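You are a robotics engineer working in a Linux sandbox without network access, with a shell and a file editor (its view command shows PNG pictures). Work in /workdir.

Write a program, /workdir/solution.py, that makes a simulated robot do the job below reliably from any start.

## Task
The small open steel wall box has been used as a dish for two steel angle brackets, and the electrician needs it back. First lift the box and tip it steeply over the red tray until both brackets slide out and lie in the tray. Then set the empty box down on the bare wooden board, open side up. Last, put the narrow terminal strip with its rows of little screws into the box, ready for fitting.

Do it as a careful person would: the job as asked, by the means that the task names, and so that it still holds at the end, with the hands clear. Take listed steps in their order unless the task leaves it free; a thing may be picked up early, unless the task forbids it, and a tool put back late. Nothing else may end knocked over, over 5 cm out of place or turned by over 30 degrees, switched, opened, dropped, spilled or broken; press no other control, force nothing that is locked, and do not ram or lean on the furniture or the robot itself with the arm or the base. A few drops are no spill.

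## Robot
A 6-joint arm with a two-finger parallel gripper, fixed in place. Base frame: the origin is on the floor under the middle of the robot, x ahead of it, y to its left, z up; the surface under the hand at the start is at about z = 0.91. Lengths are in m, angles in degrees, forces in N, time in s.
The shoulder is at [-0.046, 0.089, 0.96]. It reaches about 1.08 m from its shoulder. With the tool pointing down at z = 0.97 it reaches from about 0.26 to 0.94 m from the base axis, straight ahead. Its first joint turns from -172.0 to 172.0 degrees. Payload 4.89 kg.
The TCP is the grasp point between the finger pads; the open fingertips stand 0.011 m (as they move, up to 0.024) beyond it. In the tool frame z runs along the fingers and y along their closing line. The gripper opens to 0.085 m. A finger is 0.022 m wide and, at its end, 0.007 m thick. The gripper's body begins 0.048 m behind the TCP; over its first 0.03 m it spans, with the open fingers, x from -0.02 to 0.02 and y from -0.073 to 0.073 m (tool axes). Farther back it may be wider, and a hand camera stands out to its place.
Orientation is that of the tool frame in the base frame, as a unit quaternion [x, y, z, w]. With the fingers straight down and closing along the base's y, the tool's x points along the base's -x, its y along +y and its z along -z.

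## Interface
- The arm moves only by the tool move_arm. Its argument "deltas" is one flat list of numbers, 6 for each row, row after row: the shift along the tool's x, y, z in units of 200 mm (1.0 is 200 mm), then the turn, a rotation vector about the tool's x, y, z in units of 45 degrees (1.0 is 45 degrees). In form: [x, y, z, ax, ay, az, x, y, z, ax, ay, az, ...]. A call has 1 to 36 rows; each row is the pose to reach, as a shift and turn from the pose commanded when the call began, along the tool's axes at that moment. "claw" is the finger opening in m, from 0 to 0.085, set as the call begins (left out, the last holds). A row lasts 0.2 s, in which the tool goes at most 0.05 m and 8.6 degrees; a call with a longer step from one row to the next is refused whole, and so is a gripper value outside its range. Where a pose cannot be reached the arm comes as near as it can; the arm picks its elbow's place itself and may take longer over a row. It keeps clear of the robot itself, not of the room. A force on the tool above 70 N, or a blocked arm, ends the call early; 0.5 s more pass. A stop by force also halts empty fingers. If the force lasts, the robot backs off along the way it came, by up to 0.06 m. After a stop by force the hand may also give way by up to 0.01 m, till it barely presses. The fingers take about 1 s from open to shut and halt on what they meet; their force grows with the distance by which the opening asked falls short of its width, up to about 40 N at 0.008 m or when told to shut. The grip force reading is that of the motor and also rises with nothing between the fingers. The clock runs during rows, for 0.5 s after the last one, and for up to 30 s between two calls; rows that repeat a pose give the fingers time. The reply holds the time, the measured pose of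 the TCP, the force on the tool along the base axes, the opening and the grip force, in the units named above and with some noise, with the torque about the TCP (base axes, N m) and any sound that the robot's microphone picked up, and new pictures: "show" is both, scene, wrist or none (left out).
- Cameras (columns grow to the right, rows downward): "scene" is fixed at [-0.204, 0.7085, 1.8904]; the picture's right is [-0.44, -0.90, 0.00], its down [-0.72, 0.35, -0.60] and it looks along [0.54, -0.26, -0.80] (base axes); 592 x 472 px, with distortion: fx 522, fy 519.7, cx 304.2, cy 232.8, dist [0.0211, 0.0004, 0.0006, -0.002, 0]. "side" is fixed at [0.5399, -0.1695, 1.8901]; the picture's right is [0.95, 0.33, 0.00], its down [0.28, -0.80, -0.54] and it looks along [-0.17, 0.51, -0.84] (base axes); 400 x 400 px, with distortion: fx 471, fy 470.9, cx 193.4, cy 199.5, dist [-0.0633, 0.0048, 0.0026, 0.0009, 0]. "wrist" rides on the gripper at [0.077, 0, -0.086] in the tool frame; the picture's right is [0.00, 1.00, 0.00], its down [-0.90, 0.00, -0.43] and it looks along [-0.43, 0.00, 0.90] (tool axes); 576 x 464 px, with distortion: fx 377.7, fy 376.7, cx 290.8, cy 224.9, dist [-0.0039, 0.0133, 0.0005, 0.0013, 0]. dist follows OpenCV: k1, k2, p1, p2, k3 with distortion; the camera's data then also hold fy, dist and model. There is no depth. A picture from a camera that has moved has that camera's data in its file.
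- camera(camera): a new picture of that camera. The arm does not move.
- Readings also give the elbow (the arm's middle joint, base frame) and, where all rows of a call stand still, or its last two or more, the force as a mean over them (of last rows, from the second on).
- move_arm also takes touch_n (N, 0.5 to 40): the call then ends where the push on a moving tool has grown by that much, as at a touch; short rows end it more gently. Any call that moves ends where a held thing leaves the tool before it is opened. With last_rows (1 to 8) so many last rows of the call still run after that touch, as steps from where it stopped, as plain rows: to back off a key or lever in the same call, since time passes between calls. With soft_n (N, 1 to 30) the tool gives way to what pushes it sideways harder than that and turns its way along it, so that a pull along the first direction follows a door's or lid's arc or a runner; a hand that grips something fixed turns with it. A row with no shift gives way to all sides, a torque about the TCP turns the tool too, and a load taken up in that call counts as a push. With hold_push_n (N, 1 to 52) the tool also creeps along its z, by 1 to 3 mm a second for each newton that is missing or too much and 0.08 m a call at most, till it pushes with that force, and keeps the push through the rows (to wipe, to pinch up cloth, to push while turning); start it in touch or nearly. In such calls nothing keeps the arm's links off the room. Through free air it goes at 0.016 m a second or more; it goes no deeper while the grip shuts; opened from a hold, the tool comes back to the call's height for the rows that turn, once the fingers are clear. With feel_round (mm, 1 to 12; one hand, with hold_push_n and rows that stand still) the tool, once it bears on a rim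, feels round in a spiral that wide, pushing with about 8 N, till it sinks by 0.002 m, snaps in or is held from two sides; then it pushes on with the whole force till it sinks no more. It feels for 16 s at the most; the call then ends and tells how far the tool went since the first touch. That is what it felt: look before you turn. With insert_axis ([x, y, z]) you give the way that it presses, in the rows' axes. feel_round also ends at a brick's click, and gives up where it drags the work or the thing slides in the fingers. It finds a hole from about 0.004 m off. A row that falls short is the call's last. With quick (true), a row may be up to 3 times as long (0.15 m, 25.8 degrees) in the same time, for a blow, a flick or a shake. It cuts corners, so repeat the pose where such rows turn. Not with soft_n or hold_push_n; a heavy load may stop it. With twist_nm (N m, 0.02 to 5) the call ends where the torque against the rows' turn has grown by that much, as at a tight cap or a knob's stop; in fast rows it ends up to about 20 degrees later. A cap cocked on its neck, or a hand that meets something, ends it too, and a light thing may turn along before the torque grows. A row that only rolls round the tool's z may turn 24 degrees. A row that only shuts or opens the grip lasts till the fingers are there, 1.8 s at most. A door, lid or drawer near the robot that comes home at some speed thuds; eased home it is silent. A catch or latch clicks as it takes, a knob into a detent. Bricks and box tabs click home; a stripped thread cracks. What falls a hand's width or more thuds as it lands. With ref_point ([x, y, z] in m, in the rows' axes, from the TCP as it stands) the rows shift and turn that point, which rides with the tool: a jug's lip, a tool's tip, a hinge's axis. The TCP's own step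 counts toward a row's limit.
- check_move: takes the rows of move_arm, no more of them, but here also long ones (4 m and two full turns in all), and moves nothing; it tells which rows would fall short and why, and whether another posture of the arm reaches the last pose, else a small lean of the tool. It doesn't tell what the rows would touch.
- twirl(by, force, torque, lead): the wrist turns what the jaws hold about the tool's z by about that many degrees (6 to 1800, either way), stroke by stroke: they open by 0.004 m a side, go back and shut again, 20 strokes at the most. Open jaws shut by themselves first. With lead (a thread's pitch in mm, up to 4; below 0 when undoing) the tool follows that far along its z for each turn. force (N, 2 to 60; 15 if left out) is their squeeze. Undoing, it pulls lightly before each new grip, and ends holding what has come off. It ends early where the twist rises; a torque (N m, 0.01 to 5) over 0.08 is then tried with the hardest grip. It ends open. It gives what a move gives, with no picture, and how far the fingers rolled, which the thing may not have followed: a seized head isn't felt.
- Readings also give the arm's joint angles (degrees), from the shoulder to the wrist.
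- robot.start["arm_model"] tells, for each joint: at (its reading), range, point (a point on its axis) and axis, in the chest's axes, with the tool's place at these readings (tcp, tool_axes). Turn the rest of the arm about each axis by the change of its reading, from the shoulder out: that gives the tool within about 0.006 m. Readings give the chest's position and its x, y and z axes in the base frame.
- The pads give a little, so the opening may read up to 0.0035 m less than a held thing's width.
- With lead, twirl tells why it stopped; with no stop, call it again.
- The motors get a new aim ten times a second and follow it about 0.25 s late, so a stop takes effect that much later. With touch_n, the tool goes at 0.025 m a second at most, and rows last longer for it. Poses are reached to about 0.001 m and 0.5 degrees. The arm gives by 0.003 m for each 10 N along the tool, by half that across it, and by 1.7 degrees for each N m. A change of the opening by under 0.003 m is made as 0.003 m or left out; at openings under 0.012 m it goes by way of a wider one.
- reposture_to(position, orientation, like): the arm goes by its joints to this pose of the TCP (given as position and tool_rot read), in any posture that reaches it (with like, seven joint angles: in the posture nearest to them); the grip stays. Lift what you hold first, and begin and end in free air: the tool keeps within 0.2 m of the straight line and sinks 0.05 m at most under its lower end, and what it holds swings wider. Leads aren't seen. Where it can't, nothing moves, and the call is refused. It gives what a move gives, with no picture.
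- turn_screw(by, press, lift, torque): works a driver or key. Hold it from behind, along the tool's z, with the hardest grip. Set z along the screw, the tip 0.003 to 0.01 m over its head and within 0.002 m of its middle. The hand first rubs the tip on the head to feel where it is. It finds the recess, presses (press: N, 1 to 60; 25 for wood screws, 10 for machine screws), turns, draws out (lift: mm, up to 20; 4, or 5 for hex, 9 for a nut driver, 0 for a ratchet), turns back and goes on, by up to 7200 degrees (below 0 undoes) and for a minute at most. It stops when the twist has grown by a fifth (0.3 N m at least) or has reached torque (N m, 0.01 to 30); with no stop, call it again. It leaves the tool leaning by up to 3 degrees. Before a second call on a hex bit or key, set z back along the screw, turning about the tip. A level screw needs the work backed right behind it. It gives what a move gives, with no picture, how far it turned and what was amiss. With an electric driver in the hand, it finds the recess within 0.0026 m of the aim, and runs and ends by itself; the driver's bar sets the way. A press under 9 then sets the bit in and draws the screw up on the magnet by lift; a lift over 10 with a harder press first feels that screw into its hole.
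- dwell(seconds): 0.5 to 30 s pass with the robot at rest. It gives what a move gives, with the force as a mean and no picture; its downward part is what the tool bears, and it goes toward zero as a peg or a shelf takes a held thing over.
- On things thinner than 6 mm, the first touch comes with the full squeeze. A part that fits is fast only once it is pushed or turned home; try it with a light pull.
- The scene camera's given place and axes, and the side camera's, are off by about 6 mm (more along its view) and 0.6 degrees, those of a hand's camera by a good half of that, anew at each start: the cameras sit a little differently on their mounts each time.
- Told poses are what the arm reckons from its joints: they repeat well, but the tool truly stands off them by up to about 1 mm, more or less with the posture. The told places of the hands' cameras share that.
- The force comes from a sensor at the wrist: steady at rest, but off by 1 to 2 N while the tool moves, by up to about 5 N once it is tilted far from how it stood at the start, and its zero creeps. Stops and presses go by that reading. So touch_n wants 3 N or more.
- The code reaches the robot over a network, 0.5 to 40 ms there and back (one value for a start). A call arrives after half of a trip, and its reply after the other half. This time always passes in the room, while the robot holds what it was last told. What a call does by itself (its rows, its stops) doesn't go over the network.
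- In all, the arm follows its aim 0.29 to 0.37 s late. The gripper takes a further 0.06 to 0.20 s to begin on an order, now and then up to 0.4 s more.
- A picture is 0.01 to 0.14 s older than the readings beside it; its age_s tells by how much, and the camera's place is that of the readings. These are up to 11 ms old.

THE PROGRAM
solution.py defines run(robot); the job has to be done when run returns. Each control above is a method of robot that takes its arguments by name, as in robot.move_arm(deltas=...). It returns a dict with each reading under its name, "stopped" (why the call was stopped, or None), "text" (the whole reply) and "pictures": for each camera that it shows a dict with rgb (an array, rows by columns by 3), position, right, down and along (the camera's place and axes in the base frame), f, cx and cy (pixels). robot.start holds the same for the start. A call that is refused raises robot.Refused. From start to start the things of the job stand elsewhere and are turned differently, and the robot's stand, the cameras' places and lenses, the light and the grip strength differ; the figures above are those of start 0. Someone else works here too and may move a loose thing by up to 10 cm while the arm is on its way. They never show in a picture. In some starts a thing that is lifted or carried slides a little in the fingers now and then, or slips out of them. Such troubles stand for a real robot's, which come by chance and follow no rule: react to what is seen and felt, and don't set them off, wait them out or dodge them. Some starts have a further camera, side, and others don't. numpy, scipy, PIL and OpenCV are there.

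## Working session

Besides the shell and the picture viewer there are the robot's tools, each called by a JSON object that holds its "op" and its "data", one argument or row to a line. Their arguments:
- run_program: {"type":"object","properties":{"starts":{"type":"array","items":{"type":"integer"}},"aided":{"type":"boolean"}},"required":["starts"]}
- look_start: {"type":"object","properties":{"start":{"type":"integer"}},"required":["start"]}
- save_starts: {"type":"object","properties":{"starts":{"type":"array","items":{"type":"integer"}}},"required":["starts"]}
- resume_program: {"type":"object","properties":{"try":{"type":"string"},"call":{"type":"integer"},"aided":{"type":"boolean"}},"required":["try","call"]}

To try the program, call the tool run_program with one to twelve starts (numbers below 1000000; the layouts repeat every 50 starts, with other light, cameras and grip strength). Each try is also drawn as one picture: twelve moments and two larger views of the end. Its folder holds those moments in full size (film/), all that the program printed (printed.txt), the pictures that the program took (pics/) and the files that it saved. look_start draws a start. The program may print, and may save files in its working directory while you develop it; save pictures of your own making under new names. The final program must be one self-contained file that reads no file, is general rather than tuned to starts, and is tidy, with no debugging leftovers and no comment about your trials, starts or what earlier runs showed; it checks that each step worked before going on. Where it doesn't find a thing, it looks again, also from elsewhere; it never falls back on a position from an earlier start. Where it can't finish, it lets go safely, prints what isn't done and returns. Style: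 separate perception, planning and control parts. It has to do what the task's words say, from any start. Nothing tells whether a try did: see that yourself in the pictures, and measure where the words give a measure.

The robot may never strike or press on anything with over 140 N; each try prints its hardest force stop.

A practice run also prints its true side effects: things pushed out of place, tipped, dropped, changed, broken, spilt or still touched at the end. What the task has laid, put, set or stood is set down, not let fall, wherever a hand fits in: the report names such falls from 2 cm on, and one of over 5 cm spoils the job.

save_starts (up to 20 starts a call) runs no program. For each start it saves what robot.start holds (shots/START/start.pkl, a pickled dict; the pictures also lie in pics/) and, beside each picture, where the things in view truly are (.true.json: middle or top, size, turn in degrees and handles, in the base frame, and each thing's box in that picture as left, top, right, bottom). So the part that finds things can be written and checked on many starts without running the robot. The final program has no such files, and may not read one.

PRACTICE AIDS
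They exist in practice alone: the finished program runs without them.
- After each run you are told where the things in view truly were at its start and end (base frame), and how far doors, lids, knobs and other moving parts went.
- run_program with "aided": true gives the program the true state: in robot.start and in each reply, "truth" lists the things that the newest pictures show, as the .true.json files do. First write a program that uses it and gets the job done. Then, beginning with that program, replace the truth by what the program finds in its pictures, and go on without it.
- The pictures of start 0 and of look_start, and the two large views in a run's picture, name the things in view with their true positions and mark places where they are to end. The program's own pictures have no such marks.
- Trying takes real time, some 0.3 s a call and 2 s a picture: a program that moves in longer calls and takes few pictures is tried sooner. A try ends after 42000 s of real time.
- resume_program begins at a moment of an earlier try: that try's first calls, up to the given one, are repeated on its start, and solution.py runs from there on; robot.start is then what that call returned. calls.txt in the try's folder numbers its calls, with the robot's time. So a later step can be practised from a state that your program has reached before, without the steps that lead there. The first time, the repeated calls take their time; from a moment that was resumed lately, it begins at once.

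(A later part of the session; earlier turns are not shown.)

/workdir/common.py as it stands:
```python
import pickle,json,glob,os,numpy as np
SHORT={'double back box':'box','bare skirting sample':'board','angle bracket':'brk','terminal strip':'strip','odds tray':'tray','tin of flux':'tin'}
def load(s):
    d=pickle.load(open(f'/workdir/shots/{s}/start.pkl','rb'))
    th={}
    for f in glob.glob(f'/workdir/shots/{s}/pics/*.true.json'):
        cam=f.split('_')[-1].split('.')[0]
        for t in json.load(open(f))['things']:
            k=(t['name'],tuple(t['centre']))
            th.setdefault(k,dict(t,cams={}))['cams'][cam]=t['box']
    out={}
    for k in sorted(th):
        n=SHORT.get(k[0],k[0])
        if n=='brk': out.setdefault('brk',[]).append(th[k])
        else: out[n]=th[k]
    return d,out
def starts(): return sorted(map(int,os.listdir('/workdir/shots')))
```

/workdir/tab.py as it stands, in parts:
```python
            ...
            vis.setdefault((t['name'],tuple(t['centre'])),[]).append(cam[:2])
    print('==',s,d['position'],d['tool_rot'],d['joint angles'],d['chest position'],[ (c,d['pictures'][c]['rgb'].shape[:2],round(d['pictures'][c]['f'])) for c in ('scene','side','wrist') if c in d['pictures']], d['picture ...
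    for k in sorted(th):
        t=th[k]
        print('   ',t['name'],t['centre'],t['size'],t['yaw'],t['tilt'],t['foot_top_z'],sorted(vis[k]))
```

```bash
cd /workdir; sed -i "s/=t\['box'\]/=t.get('box')/" common.py; cat shots/2/pics/*.true.json | head -c 4000; echo
python3 - <<'E'
from common import *
for s in starts():
    d,t=load(s)
    o=np.array(d['arm_model']['point'][0][:2])
    def pol(n):
        if n not in t: return n+' --'
        p=np.array(t[n]['centre'][:2])-o
        return f"{n} r{np.linalg.norm(p):.2f} a{np.degrees(np.arctan2(p[1],p[0])):4.0f} y{t[n]['yaw']:5.0f}"
    print(s,o,*[pol(n) for n in ('box','tray','board','strip')],[k for k in t if k not in('box','tray','board','strip','brk')],len(d['pictures']), {tuple(t[n]['size']) for n in ('box','tray','board','strip') if n in t}=={(0.132,0.072,0.033),(0.26,0.18,0.06),(0.16,0.1,0.018),(0.096,0.02,0.016)}, t['box']['foot_top_z'],d['chest position'][2],sep=' | ')
import cv2
for k in range(0,40,10):
  for cam in ('scene','wrist','side'):
    ims=[]
    for s in range(k,k+10):
        d,t=load(s)
        im=d['pictures'][cam]['rgb'][:,:,::-1].copy()
        cv2.putText(im,str(s),(5,25),0,0.9,(0,255,255),2)
        ims.append(im)
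    ims+= [np.zeros_like(ims[0])]*2
    cv2.imwrite(f'v/{cam}{k}.jpg',np.vstack([np.hstack(ims[i:i+4]) for i in (0,4,8)]),[1,90])
E
```

```text
{"time_s": 0.0, "things": [{"name": "double back box", "centre": [0.45, 0.492, 0.926], "size": [0.132, 0.072, 0.033], "yaw": 45.0, "tilt": 0, "foot_top_z": [0.91, 0.943], "box": [312, 284, 383, 334]}, {"name": "odds tray", "centre": [0.494, 0.829, 0.94], "size": [0.26, 0.18, 0.06], "yaw": 160.0, "tilt": 0, "foot_top_z": [0.91, 0.97], "box": [109, 273, 235, 392]}, {"name": "angle bracket", "centre": [0.429, 0.471, 0.934], "size": [0.04, 0.04, 0.04], "yaw": 45.0, "tilt": 0, "foot_top_z": [0.914, 0.954], "box": [349, 305, 372, 321]}, {"name": "angle bracket", "centre": [0.471, 0.513, 0.934], "size": [0.04, 0.04, 0.04], "yaw": 45.0, "tilt": 0, "foot_top_z": [0.914, 0.954], "box": [321, 297, 346, 313]}, {"name": "bare skirting sample", "centre": [0.721, 0.664, 0.919], "size": [0.16, 0.1, 0.018], "yaw": 26.0, "tilt": 0, "foot_top_z": [0.91, 0.928], "box": [201, 232, 274, 280]}, {"name": "terminal strip", "centre": [0.568, 0.409, 0.918], "size": [0.096, 0.02, 0.016], "yaw": -80.0, "tilt": 0, "foot_top_z": [0.91, 0.926], "box": [340, 260, 378, 280]}]}{"time_s": 0.0, "things": [{"name": "double back box", "centre": [0.45, 0.492, 0.926], "size": [0.132, 0.072, 0.033], "yaw": 45.0, "tilt": 0, "foot_top_z": [0.91, 0.943], "box": [168, 253, 226, 292]}, {"name": "odds tray", "centre": [0.494, 0.829, 0.94], "size": [0.26, 0.18, 0.06], "yaw": 160.0, "tilt": 0, "foot_top_z": [0.91, 0.97], "box": [211, 166, 313, 241]}, {"name": "angle bracket", "centre": [0.429, 0.471, 0.934], "size": [0.04, 0.04, 0.04], "yaw": 45.0, "tilt": 0, "foot_top_z": [0.914, 0.954], "box": [175, 260, 193, 282]}, {"name": "angle bracket", "centre": [0.471, 0.513, 0.934], "size":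 [0.04, 0.04, 0.04], "yaw": 45.0, "tilt": 0, "foot_top_z": [0.914, 0.954], "box": [198, 255, 216, 277]}, {"name": "bare skirting sample", "centre": [0.721, 0.664, 0.919], "size": [0.16, 0.1, 0.018], "yaw": 26.0, "tilt": 0, "foot_top_z": [0.91, 0.928], "box": [285, 251, 353, 285]}, {"name": "terminal strip", "centre": [0.568, 0.409, 0.918], "size": [0.096, 0.02, 0.016], "yaw": -80.0, "tilt": 0, "foot_top_z": [0.91, 0.926], "box": [214, 299, 234, 336]}]}{"time_s": 0.0, "things": [{"name": "double back box", "centre": [0.45, 0.492, 0.926], "size": [0.132, 0.072, 0.033], "yaw": 45.0, "tilt": 0, "foot_top_z": [0.91, 0.943], "box": [365, 209, 461, 301]}, {"name": "odds tray", "centre": [0.494, 0.829, 0.94], "size": [0.26, 0.18, 0.06], "yaw": 160.0, "tilt": 0, "foot_top_z": [0.91, 0.97], "box": [527, 232, 593, 362]}, {"name": "angle bracket", "centre": [0.429, 0.471, 0.934], "size": [0.04, 0.04, 0.04], "yaw": 45.0, "tilt": 0, "foot_top_z": [0.914, 0.954], "box": [380, 224, 425, 257]}, {"name": "angle bracket", "centre": [0.471, 0.513, 0.934], "size": [0.04, 0.04, 0.04], "yaw": 45.0, "tilt": 0, "foot_top_z": [0.914, 0.954], "box": [404, 248, 449, 280]}, {"name": "bare skirting sample", "centre": [0.721, 0.664, 0.919], "size": [0.16, 0.1, 0.018], "yaw": 26.0, "tilt": 0, "foot_top_z": [0.91, 0.928]}, {"name": "terminal strip", "centre": [0.568, 0.409, 0.918], "size": [0.096, 0.02, 0.016], "yaw": -80.0, "tilt": 0, "foot_top_z": [0.91, 0.926], "box": [323, 305, 381, 326]}]}
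0 | [0.06 0.  ] | box r0.60 a  47 y   45 | tray r0.80 a  66 y  122 | board r0.80 a  48 y -125 | strip r0.42 a  17 y  137 | [] | 3 | True | [0.91, 0.943] | 0.96
1 | [0.06 0.  ] | box r0.61 a  32 y    0 | tray r0.82 a  36 y -176 | board r0.85 a   7 y  -91 | strip r0.56 a  23 y  136 | ['tin'] | 3 | True | [0.91, 0.943] | 0.96
2 | [0.06 0.  ] | box r0.63 a  52 y   45 | tray r0.94 a  62 y  160 | board r0.94 a  45 y   26 | strip r0.65 a  39 y  -80 | [] | 3 | True | [0.91, 0.943] | 0.9601
3 | [0.06 0.  ] | box r0.64 a  49 y   45 | tray r0.72 a  71 y   28 | board r1.04 a  45 y  130 | strip r0.81 a  40 y -159 | [] | 3 | True | [0.91, 0.943] | 0.9599
4 | [0.06 0.  ] | box r0.76 a  54 y   45 | tray r0.98 a  70 y   80 | board r1.03 a  50 y   31 | strip r0.58 a  48 y  101 | [] | 3 | True | [0.91, 0.943] | 0.9599
5 | [0.06 0.  ] | box r0.69 a  46 y   45 | tray r0.80 a  69 y  -40 | board r0.91 a  45 y  -65 | strip r0.72 a  35 y   44 | [] | 3 | True | [0.91, 0.943] | 0.9601
6 | [0.06 0.  ] | box r0.67 a -33 y  -45 | tray r0.69 a  -6 y  -82 | board r0.95 a -30 y  -34 | strip r0.52 a -48 y  -97 | [] | 3 | True | [0.91, 0.943] | 0.96
7 | [0.06 0.  ] | box r0.69 a  52 y   45 | tray r0.79 a  78 y   30 | board r0.97 a  50 y -130 | strip r0.82 a  47 y   59 | [] | 3 | True | [0.91, 0.943] | 0.9599
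8 | [0.06 0.  ] | box r0.48 a -40 y  -45 | tray r0.74 a -31 y  128 | board r0.82 a -51 y   46 | strip r0.43 a -59 y -113 | ['tin'] | 3 | True | [0.91, 0.943] | 0.96
9 | [0.06 0.  ] | box r0.69 a  47 y   45 | tray r1.02 a  63 y -138 | board r1.03 a  48 y  153 | strip r0.67 a  41 y   46 | [] | 3 | True | [0.91, 0.943] | 0.9599
10 | [0.06 0.  ] | box r0.81 a  47 y   45 | tray r0.99 a  59 y -119 | board r1.04 a  43 y   66 | strip r0.63 a  36 y  -61 | [] | 3 | True | [0.91, 0.943] | 0.9599
11 | [0.06 0.  ] | box r0.44 a -47 y  -45 | tray r0.68 a -23 y -112 | board r0.82 a -50 y  -42 | strip r0.46 a -63 y  -64 | [] | 3 | True | [0.91, 0.943] | 0.9601
12 | [0.06 0.  ] | box r0.69 a  48 y   45 | tray r0.83 a  70 y  -24 | board r1.02 a  51 y  -92 | strip r0.64 a  34 y  151 | [] | 3 | True | [0.91, 0.943] | 0.9599
13 | [0.06 0.  ] | box r0.75 a  57 y   45 | tray r0.78 a  69 y   55 | board r1.06 a  53 y   92 | strip r0.84 a  37 y -115 | [] | 3 | True | [0.91, 0.943] | 0.9601
14 | [0.06 0.  ] | box r0.68 a  60 y   45 | tray r0.77 a  73 y   41 | board r0.87 a  51 y -141 | strip r0.68 a  47 y  166 | [] | 3 | True | [0.91, 0.943] | 0.9599
15 | [0.06 0.  ] | box r0.69 a  45 y   45 | tray r0.83 a  70 y    2 | board r1.02 a  43 y   72 | strip r0.69 a  38 y -124 | [] | 3 | True | [0.91, 0.943] | 0.9599
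16 | [0.06 0.  ] | box r0.64 a  50 y   45 | tray r0.68 a  71 y  178 | board r1.04 a  38 y  -57 | strip r0.85 a  40 y  -49 | [] | 3 | True | [0.91, 0.943] | 0.9601
17 | [0.06 0.  ] | box r0.54 a  29 y    0 | tray r0.75 a  39 y  175 | board r0.90 a  20 y  -19 | strip r0.55 a   7 y   96 | [] | 3 | True | [0.91, 0.943] | 0.96
18 | [0.06 0.  ] | box r0.50 a -30 y  -45 | tray r0.73 a -21 y  -53 | board r0.80 a -42 y  149 | strip r0.66 a -59 y -132 | ['tin'] | 3 | True | [0.91, 0.943] | 0.9598
19 | [0.06 0.  ] | box r0.71 a  58 y   45 | tray r0.95 a  69 y  -27 | board r0.99 a  40 y -126 | strip r0.71 a  47 y  -47 | [] | 3 | True | [0.91, 0.943] | 0.9601
20 | [0.06 0.  ] | box r0.51 a -27 y  -45 | tray r0.66 a  -8 y   82 | board r0.84 a -37 y -101 | strip r0.41 a -37 y  104 | [] | 3 | True | [0.91, 0.943] | 0.9601
21 | [0.06 0.  ] | box r0.64 a  52 y   45 | tray r0.83 a  70 y  -17 | board r0.98 a  38 y -100 | strip r0.63 a  32 y   80 | [] | 3 | True | [0.91, 0.943] | 0.96
22 | [0.06 0.  ] | box r0.78 a  50 y   45 | tray r0.83 a  68 y -174 | board r1.02 a  48 y  -39 | strip r0.67 a  30 y   -3 | [] | 3 | True | [0.91, 0.943] | 0.9599
23 | [0.06 0.  ] | box r0.70 a  56 y   45 | tray r0.82 a  68 y   50 | board r1.00 a  51 y -141 | strip r0.80 a  35 y -175 | [] | 3 | True | [0.91, 0.943] | 0.96
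24 | [0.06 0.  ] | box r0.74 a  51 y   45 | tray r0.94 a  67 y   -1 | board r0.89 a  49 y  -34 | strip r0.74 a  43 y -136 | [] | 3 | True | [0.91, 0.943] | 0.9599
25 | [0.06 0.  ] | box r0.69 a  45 y   45 | tray r0.79 a  66 y   17 | board r1.02 a  52 y  -85 | strip r0.73 a  34 y  -54 | [] | 3 | True | [0.91, 0.943] | 0.9602
26 | [0.06 0.  ] | box r0.62 a  52 y   45 | tray r0.85 a  70 y  -65 | board r1.03 a  46 y  -48 | strip r0.65 a  31 y  -86 | [] | 3 | True | [0.91, 0.943] | 0.96
27 | [0.06 0.  ] | box r0.72 a  63 y   45 | tray r0.89 a  74 y   69 | board r0.97 a  44 y   31 | strip r0.64 a  69 y  121 | [] | 3 | True | [0.91, 0.943] | 0.9598
28 | [0.06 0.  ] | box r0.46 a -61 y  -45 | tray r0.47 a -31 y  -35 | board r0.81 a -46 y   25 | strip r0.57 a -79 y    1 | ['tin'] | 3 | True | [0.91, 0.943] | 0.9598
29 | [0.06 0.  ] | box r0.69 a  46 y   45 | tray r0.86 a  58 y   55 | board r0.86 a  45 y -139 | strip r0.70 a  34 y -128 | [] | 3 | True | [0.91, 0.943] | 0.96
30 | [0.06 0.  ] | box r0.58 a  -2 y    0 | tray r0.76 a  22 y -149 | board r0.91 a  -7 y   79 | strip r0.59 a -20 y   65 | [] | 3 | True | [0.91, 0.943] | 0.96
31 | [0.06 0.  ] | box r0.78 a  63 y   45 | tray r0.93 a  74 y  135 | board r0.94 a  55 y   46 | strip r0.67 a  39 y -172 | [] | 3 | True | [0.91, 0.943] | 0.96
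32 | [0.06 0.  ] | box r0.58 a  57 y   45 | tray r0.93 a  73 y   70 | board r0.96 a  45 y  -81 | strip r0.69 a  51 y  143 | [] | 3 | True | [0.91, 0.943] | 0.9599
33 | [0.06 0.  ] | box r0.69 a  47 y   45 | tray r0.83 a  68 y   99 | board r0.98 a  42 y  -66 | strip r0.75 a  41 y   40 | [] | 3 | True | [0.91, 0.943] | 0.9602
34 | [0.06 0.  ] | box r0.81 a  54 y   45 | tray r0.83 a  69 y   59 | board r1.02 a  59 y  -42 | strip r0.79 a  46 y   38 | [] | 3 | True | [0.91, 0.943] | 0.9602
35 | [0.06 0.  ] | box r0.71 a  55 y   45 | tray r0.88 a  74 y   48 | board r1.00 a  58 y   64 | strip r0.66 a  34 y   37 | [] | 3 | True | [0.91, 0.943] | 0.9599
36 | [0.06 0.  ] | box r0.67 a  34 y    0 | tray r0.80 a  45 y  165 | board r0.87 a  22 y  -69 | strip r0.49 a  28 y  -36 | [] | 3 | True | [0.91, 0.943] | 0.9599
37 | [0.06 0.  ] | box r0.73 a  51 y   45 | tray r0.88 a  65 y  157 | board r1.05 a  38 y  -61 | strip r0.63 a  32 y -133 | [] | 3 | True | [0.91, 0.943] | 0.96
38 | [0.06 0.  ] | box r0.71 a  58 y   45 | tray r0.99 a  64 y   -1 | board r0.97 a  47 y  -32 | strip r0.74 a  45 y  -53 | [] | 3 | True | [0.91, 0.943] | 0.9601
39 | [0.06 0.  ] | box r0.64 a  40 y   45 | tray r0.86 a  58 y  -28 | board r0.95 a  37 y  -73 | strip r0.62 a  28 y  136 | [] | 3 | True | [0.91, 0.943] | 0.9601
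```

View /workdir/v/scene0.jpg

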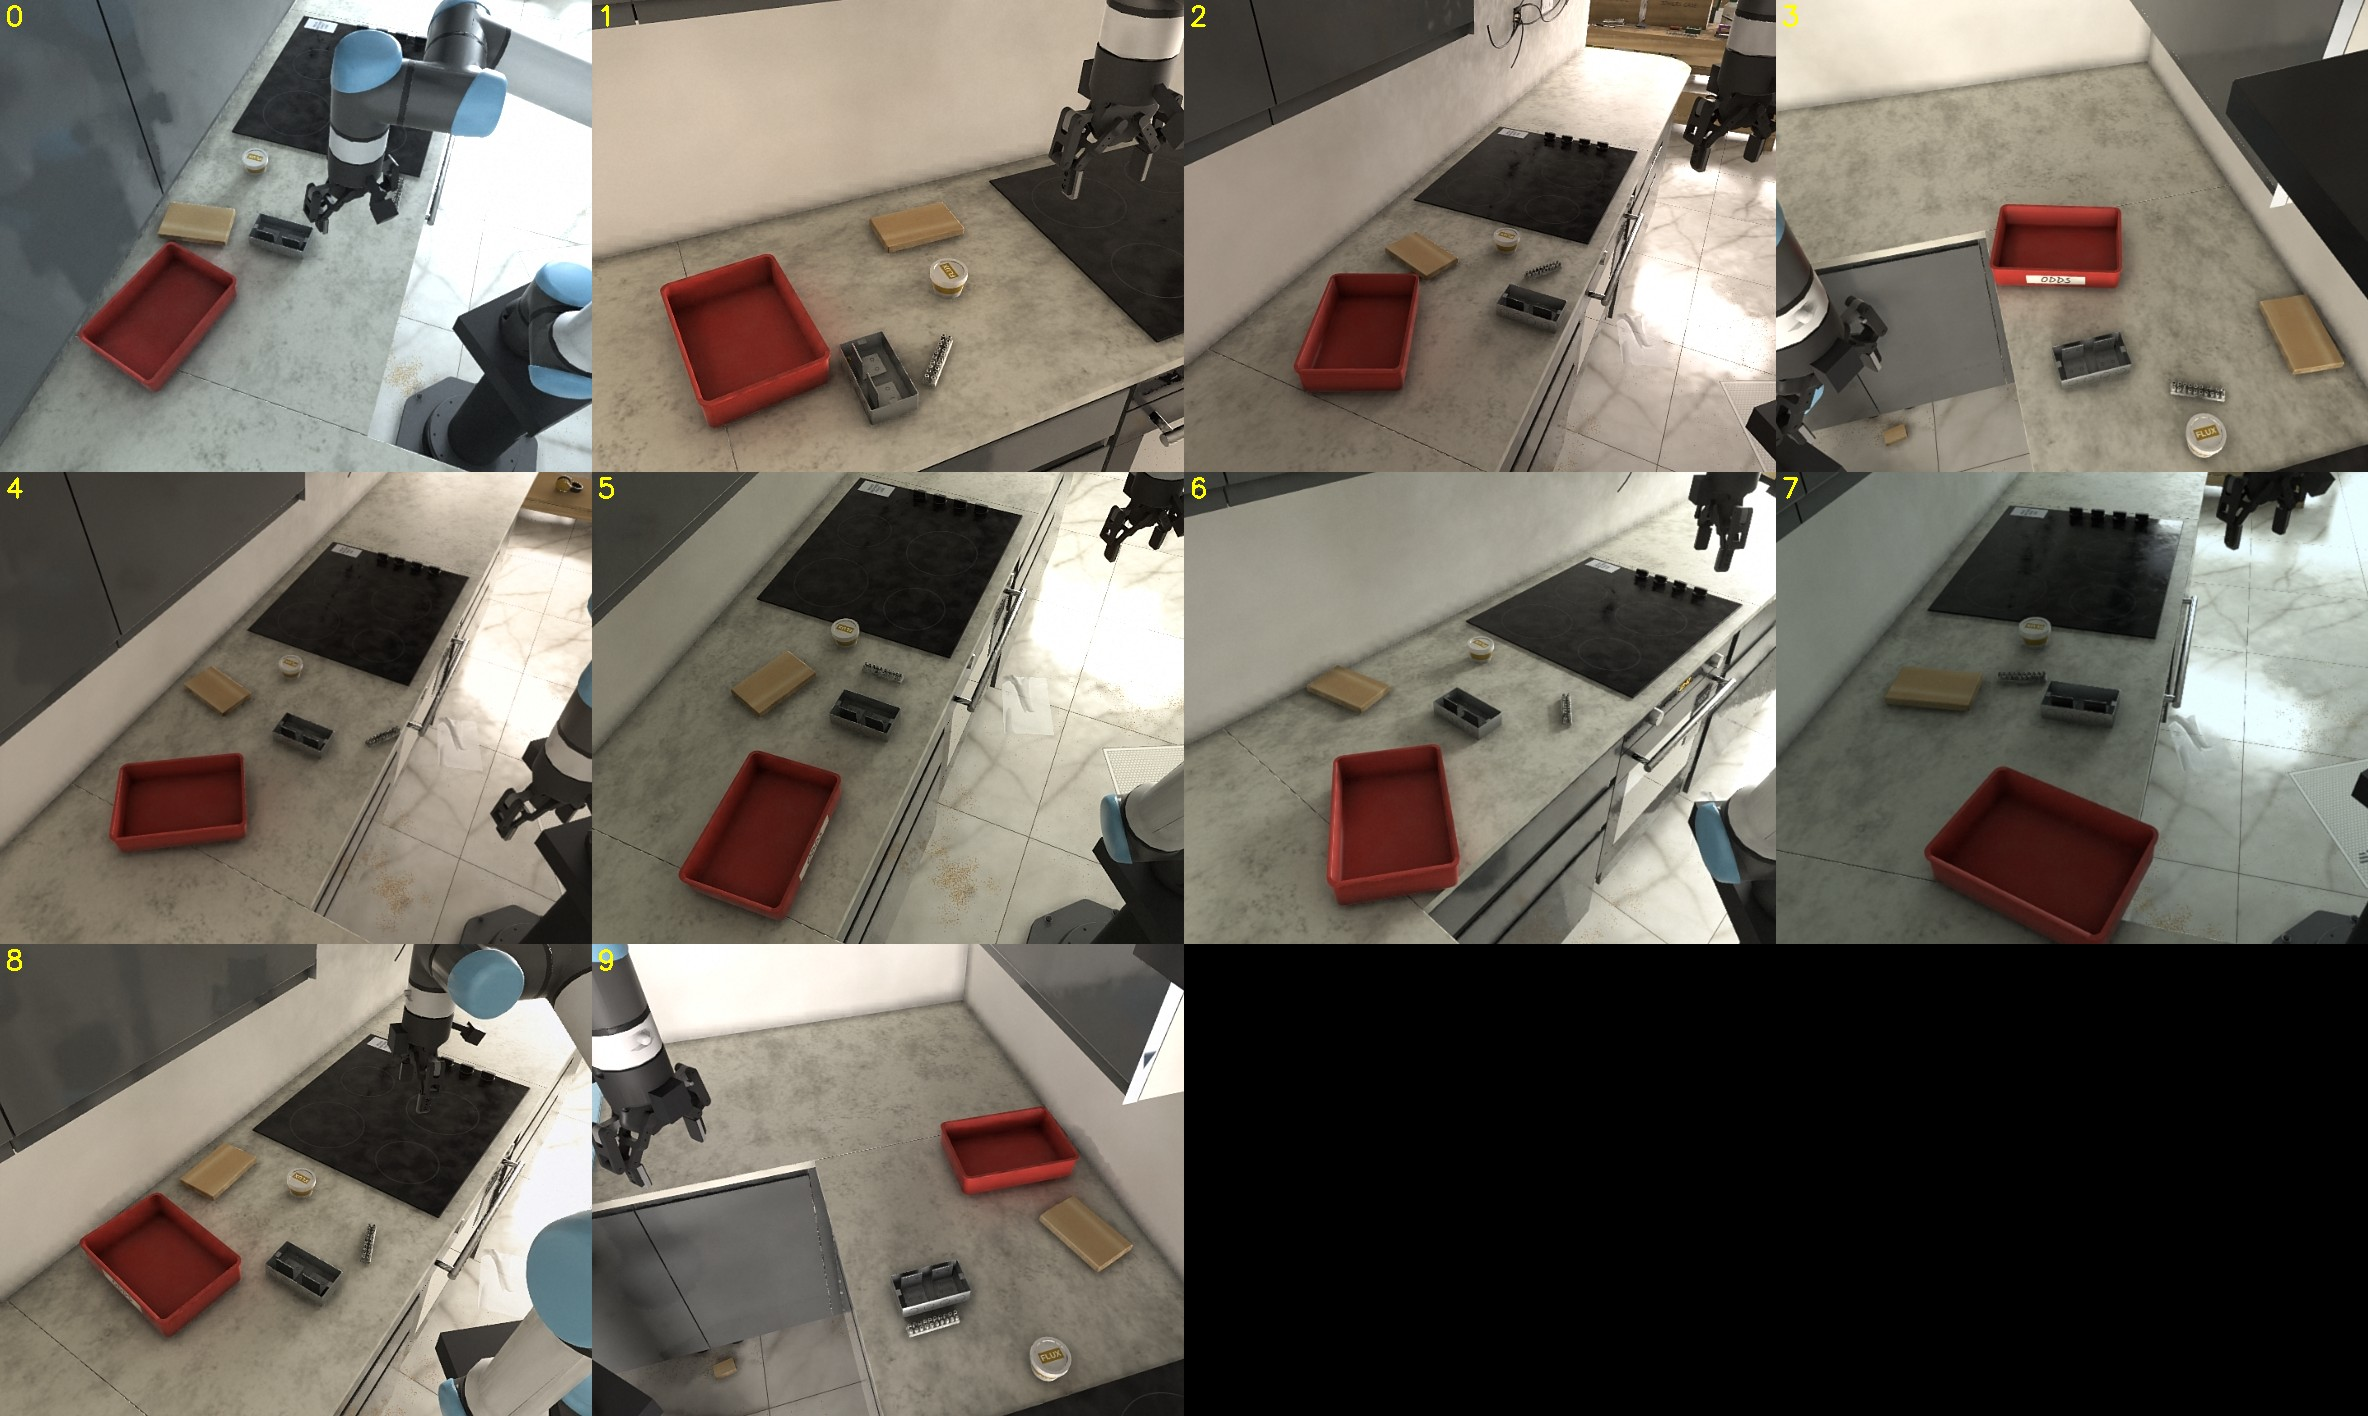

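```bash
cd /workdir; python3 - <<'E'
from common import *
import cv2
for name in ('box','strip','board'):
    ims=[]
    for s in starts():
        d,t=load(s)
        for cam in ('wrist','scene'):
            b=t[name]['cams'].get(cam)
            if b is None: continue
            w=max(b[2]-b[0],b[3]-b[1])
            if (cam=='wrist' and min(b[:2])>5 and b[2]<570 and b[3]<460) or (cam=='scene' and w>{'box':88,'strip':58,'board':100}[name]):
                cx,cy=(b[0]+b[2])/2,(b[1]+b[3])/2
                im=d['pictures'][cam]['rgb'][:,:,::-1].copy()
                c=cv2.getRectSubPix(im,(int(w*1.2),int(w*1.2)),(cx,cy))
                c=cv2.resize(c,(400,400),interpolation=cv2.INTER_CUBIC)
                cv2.putText(c,f'{s}{cam}',(5,25),0,0.7,(0,255,255),2)
                ims.append(c)
    ims=ims[:20]
    ims+= [np.zeros_like(ims[0])]*(20-len(ims))
    cv2.imwrite(f'v/z_{name}.jpg',np.vstack([np.hstack(ims[i:i+5]) for i in range(0,20,5)]),[1,90])
E
```

```text
(no output)
```

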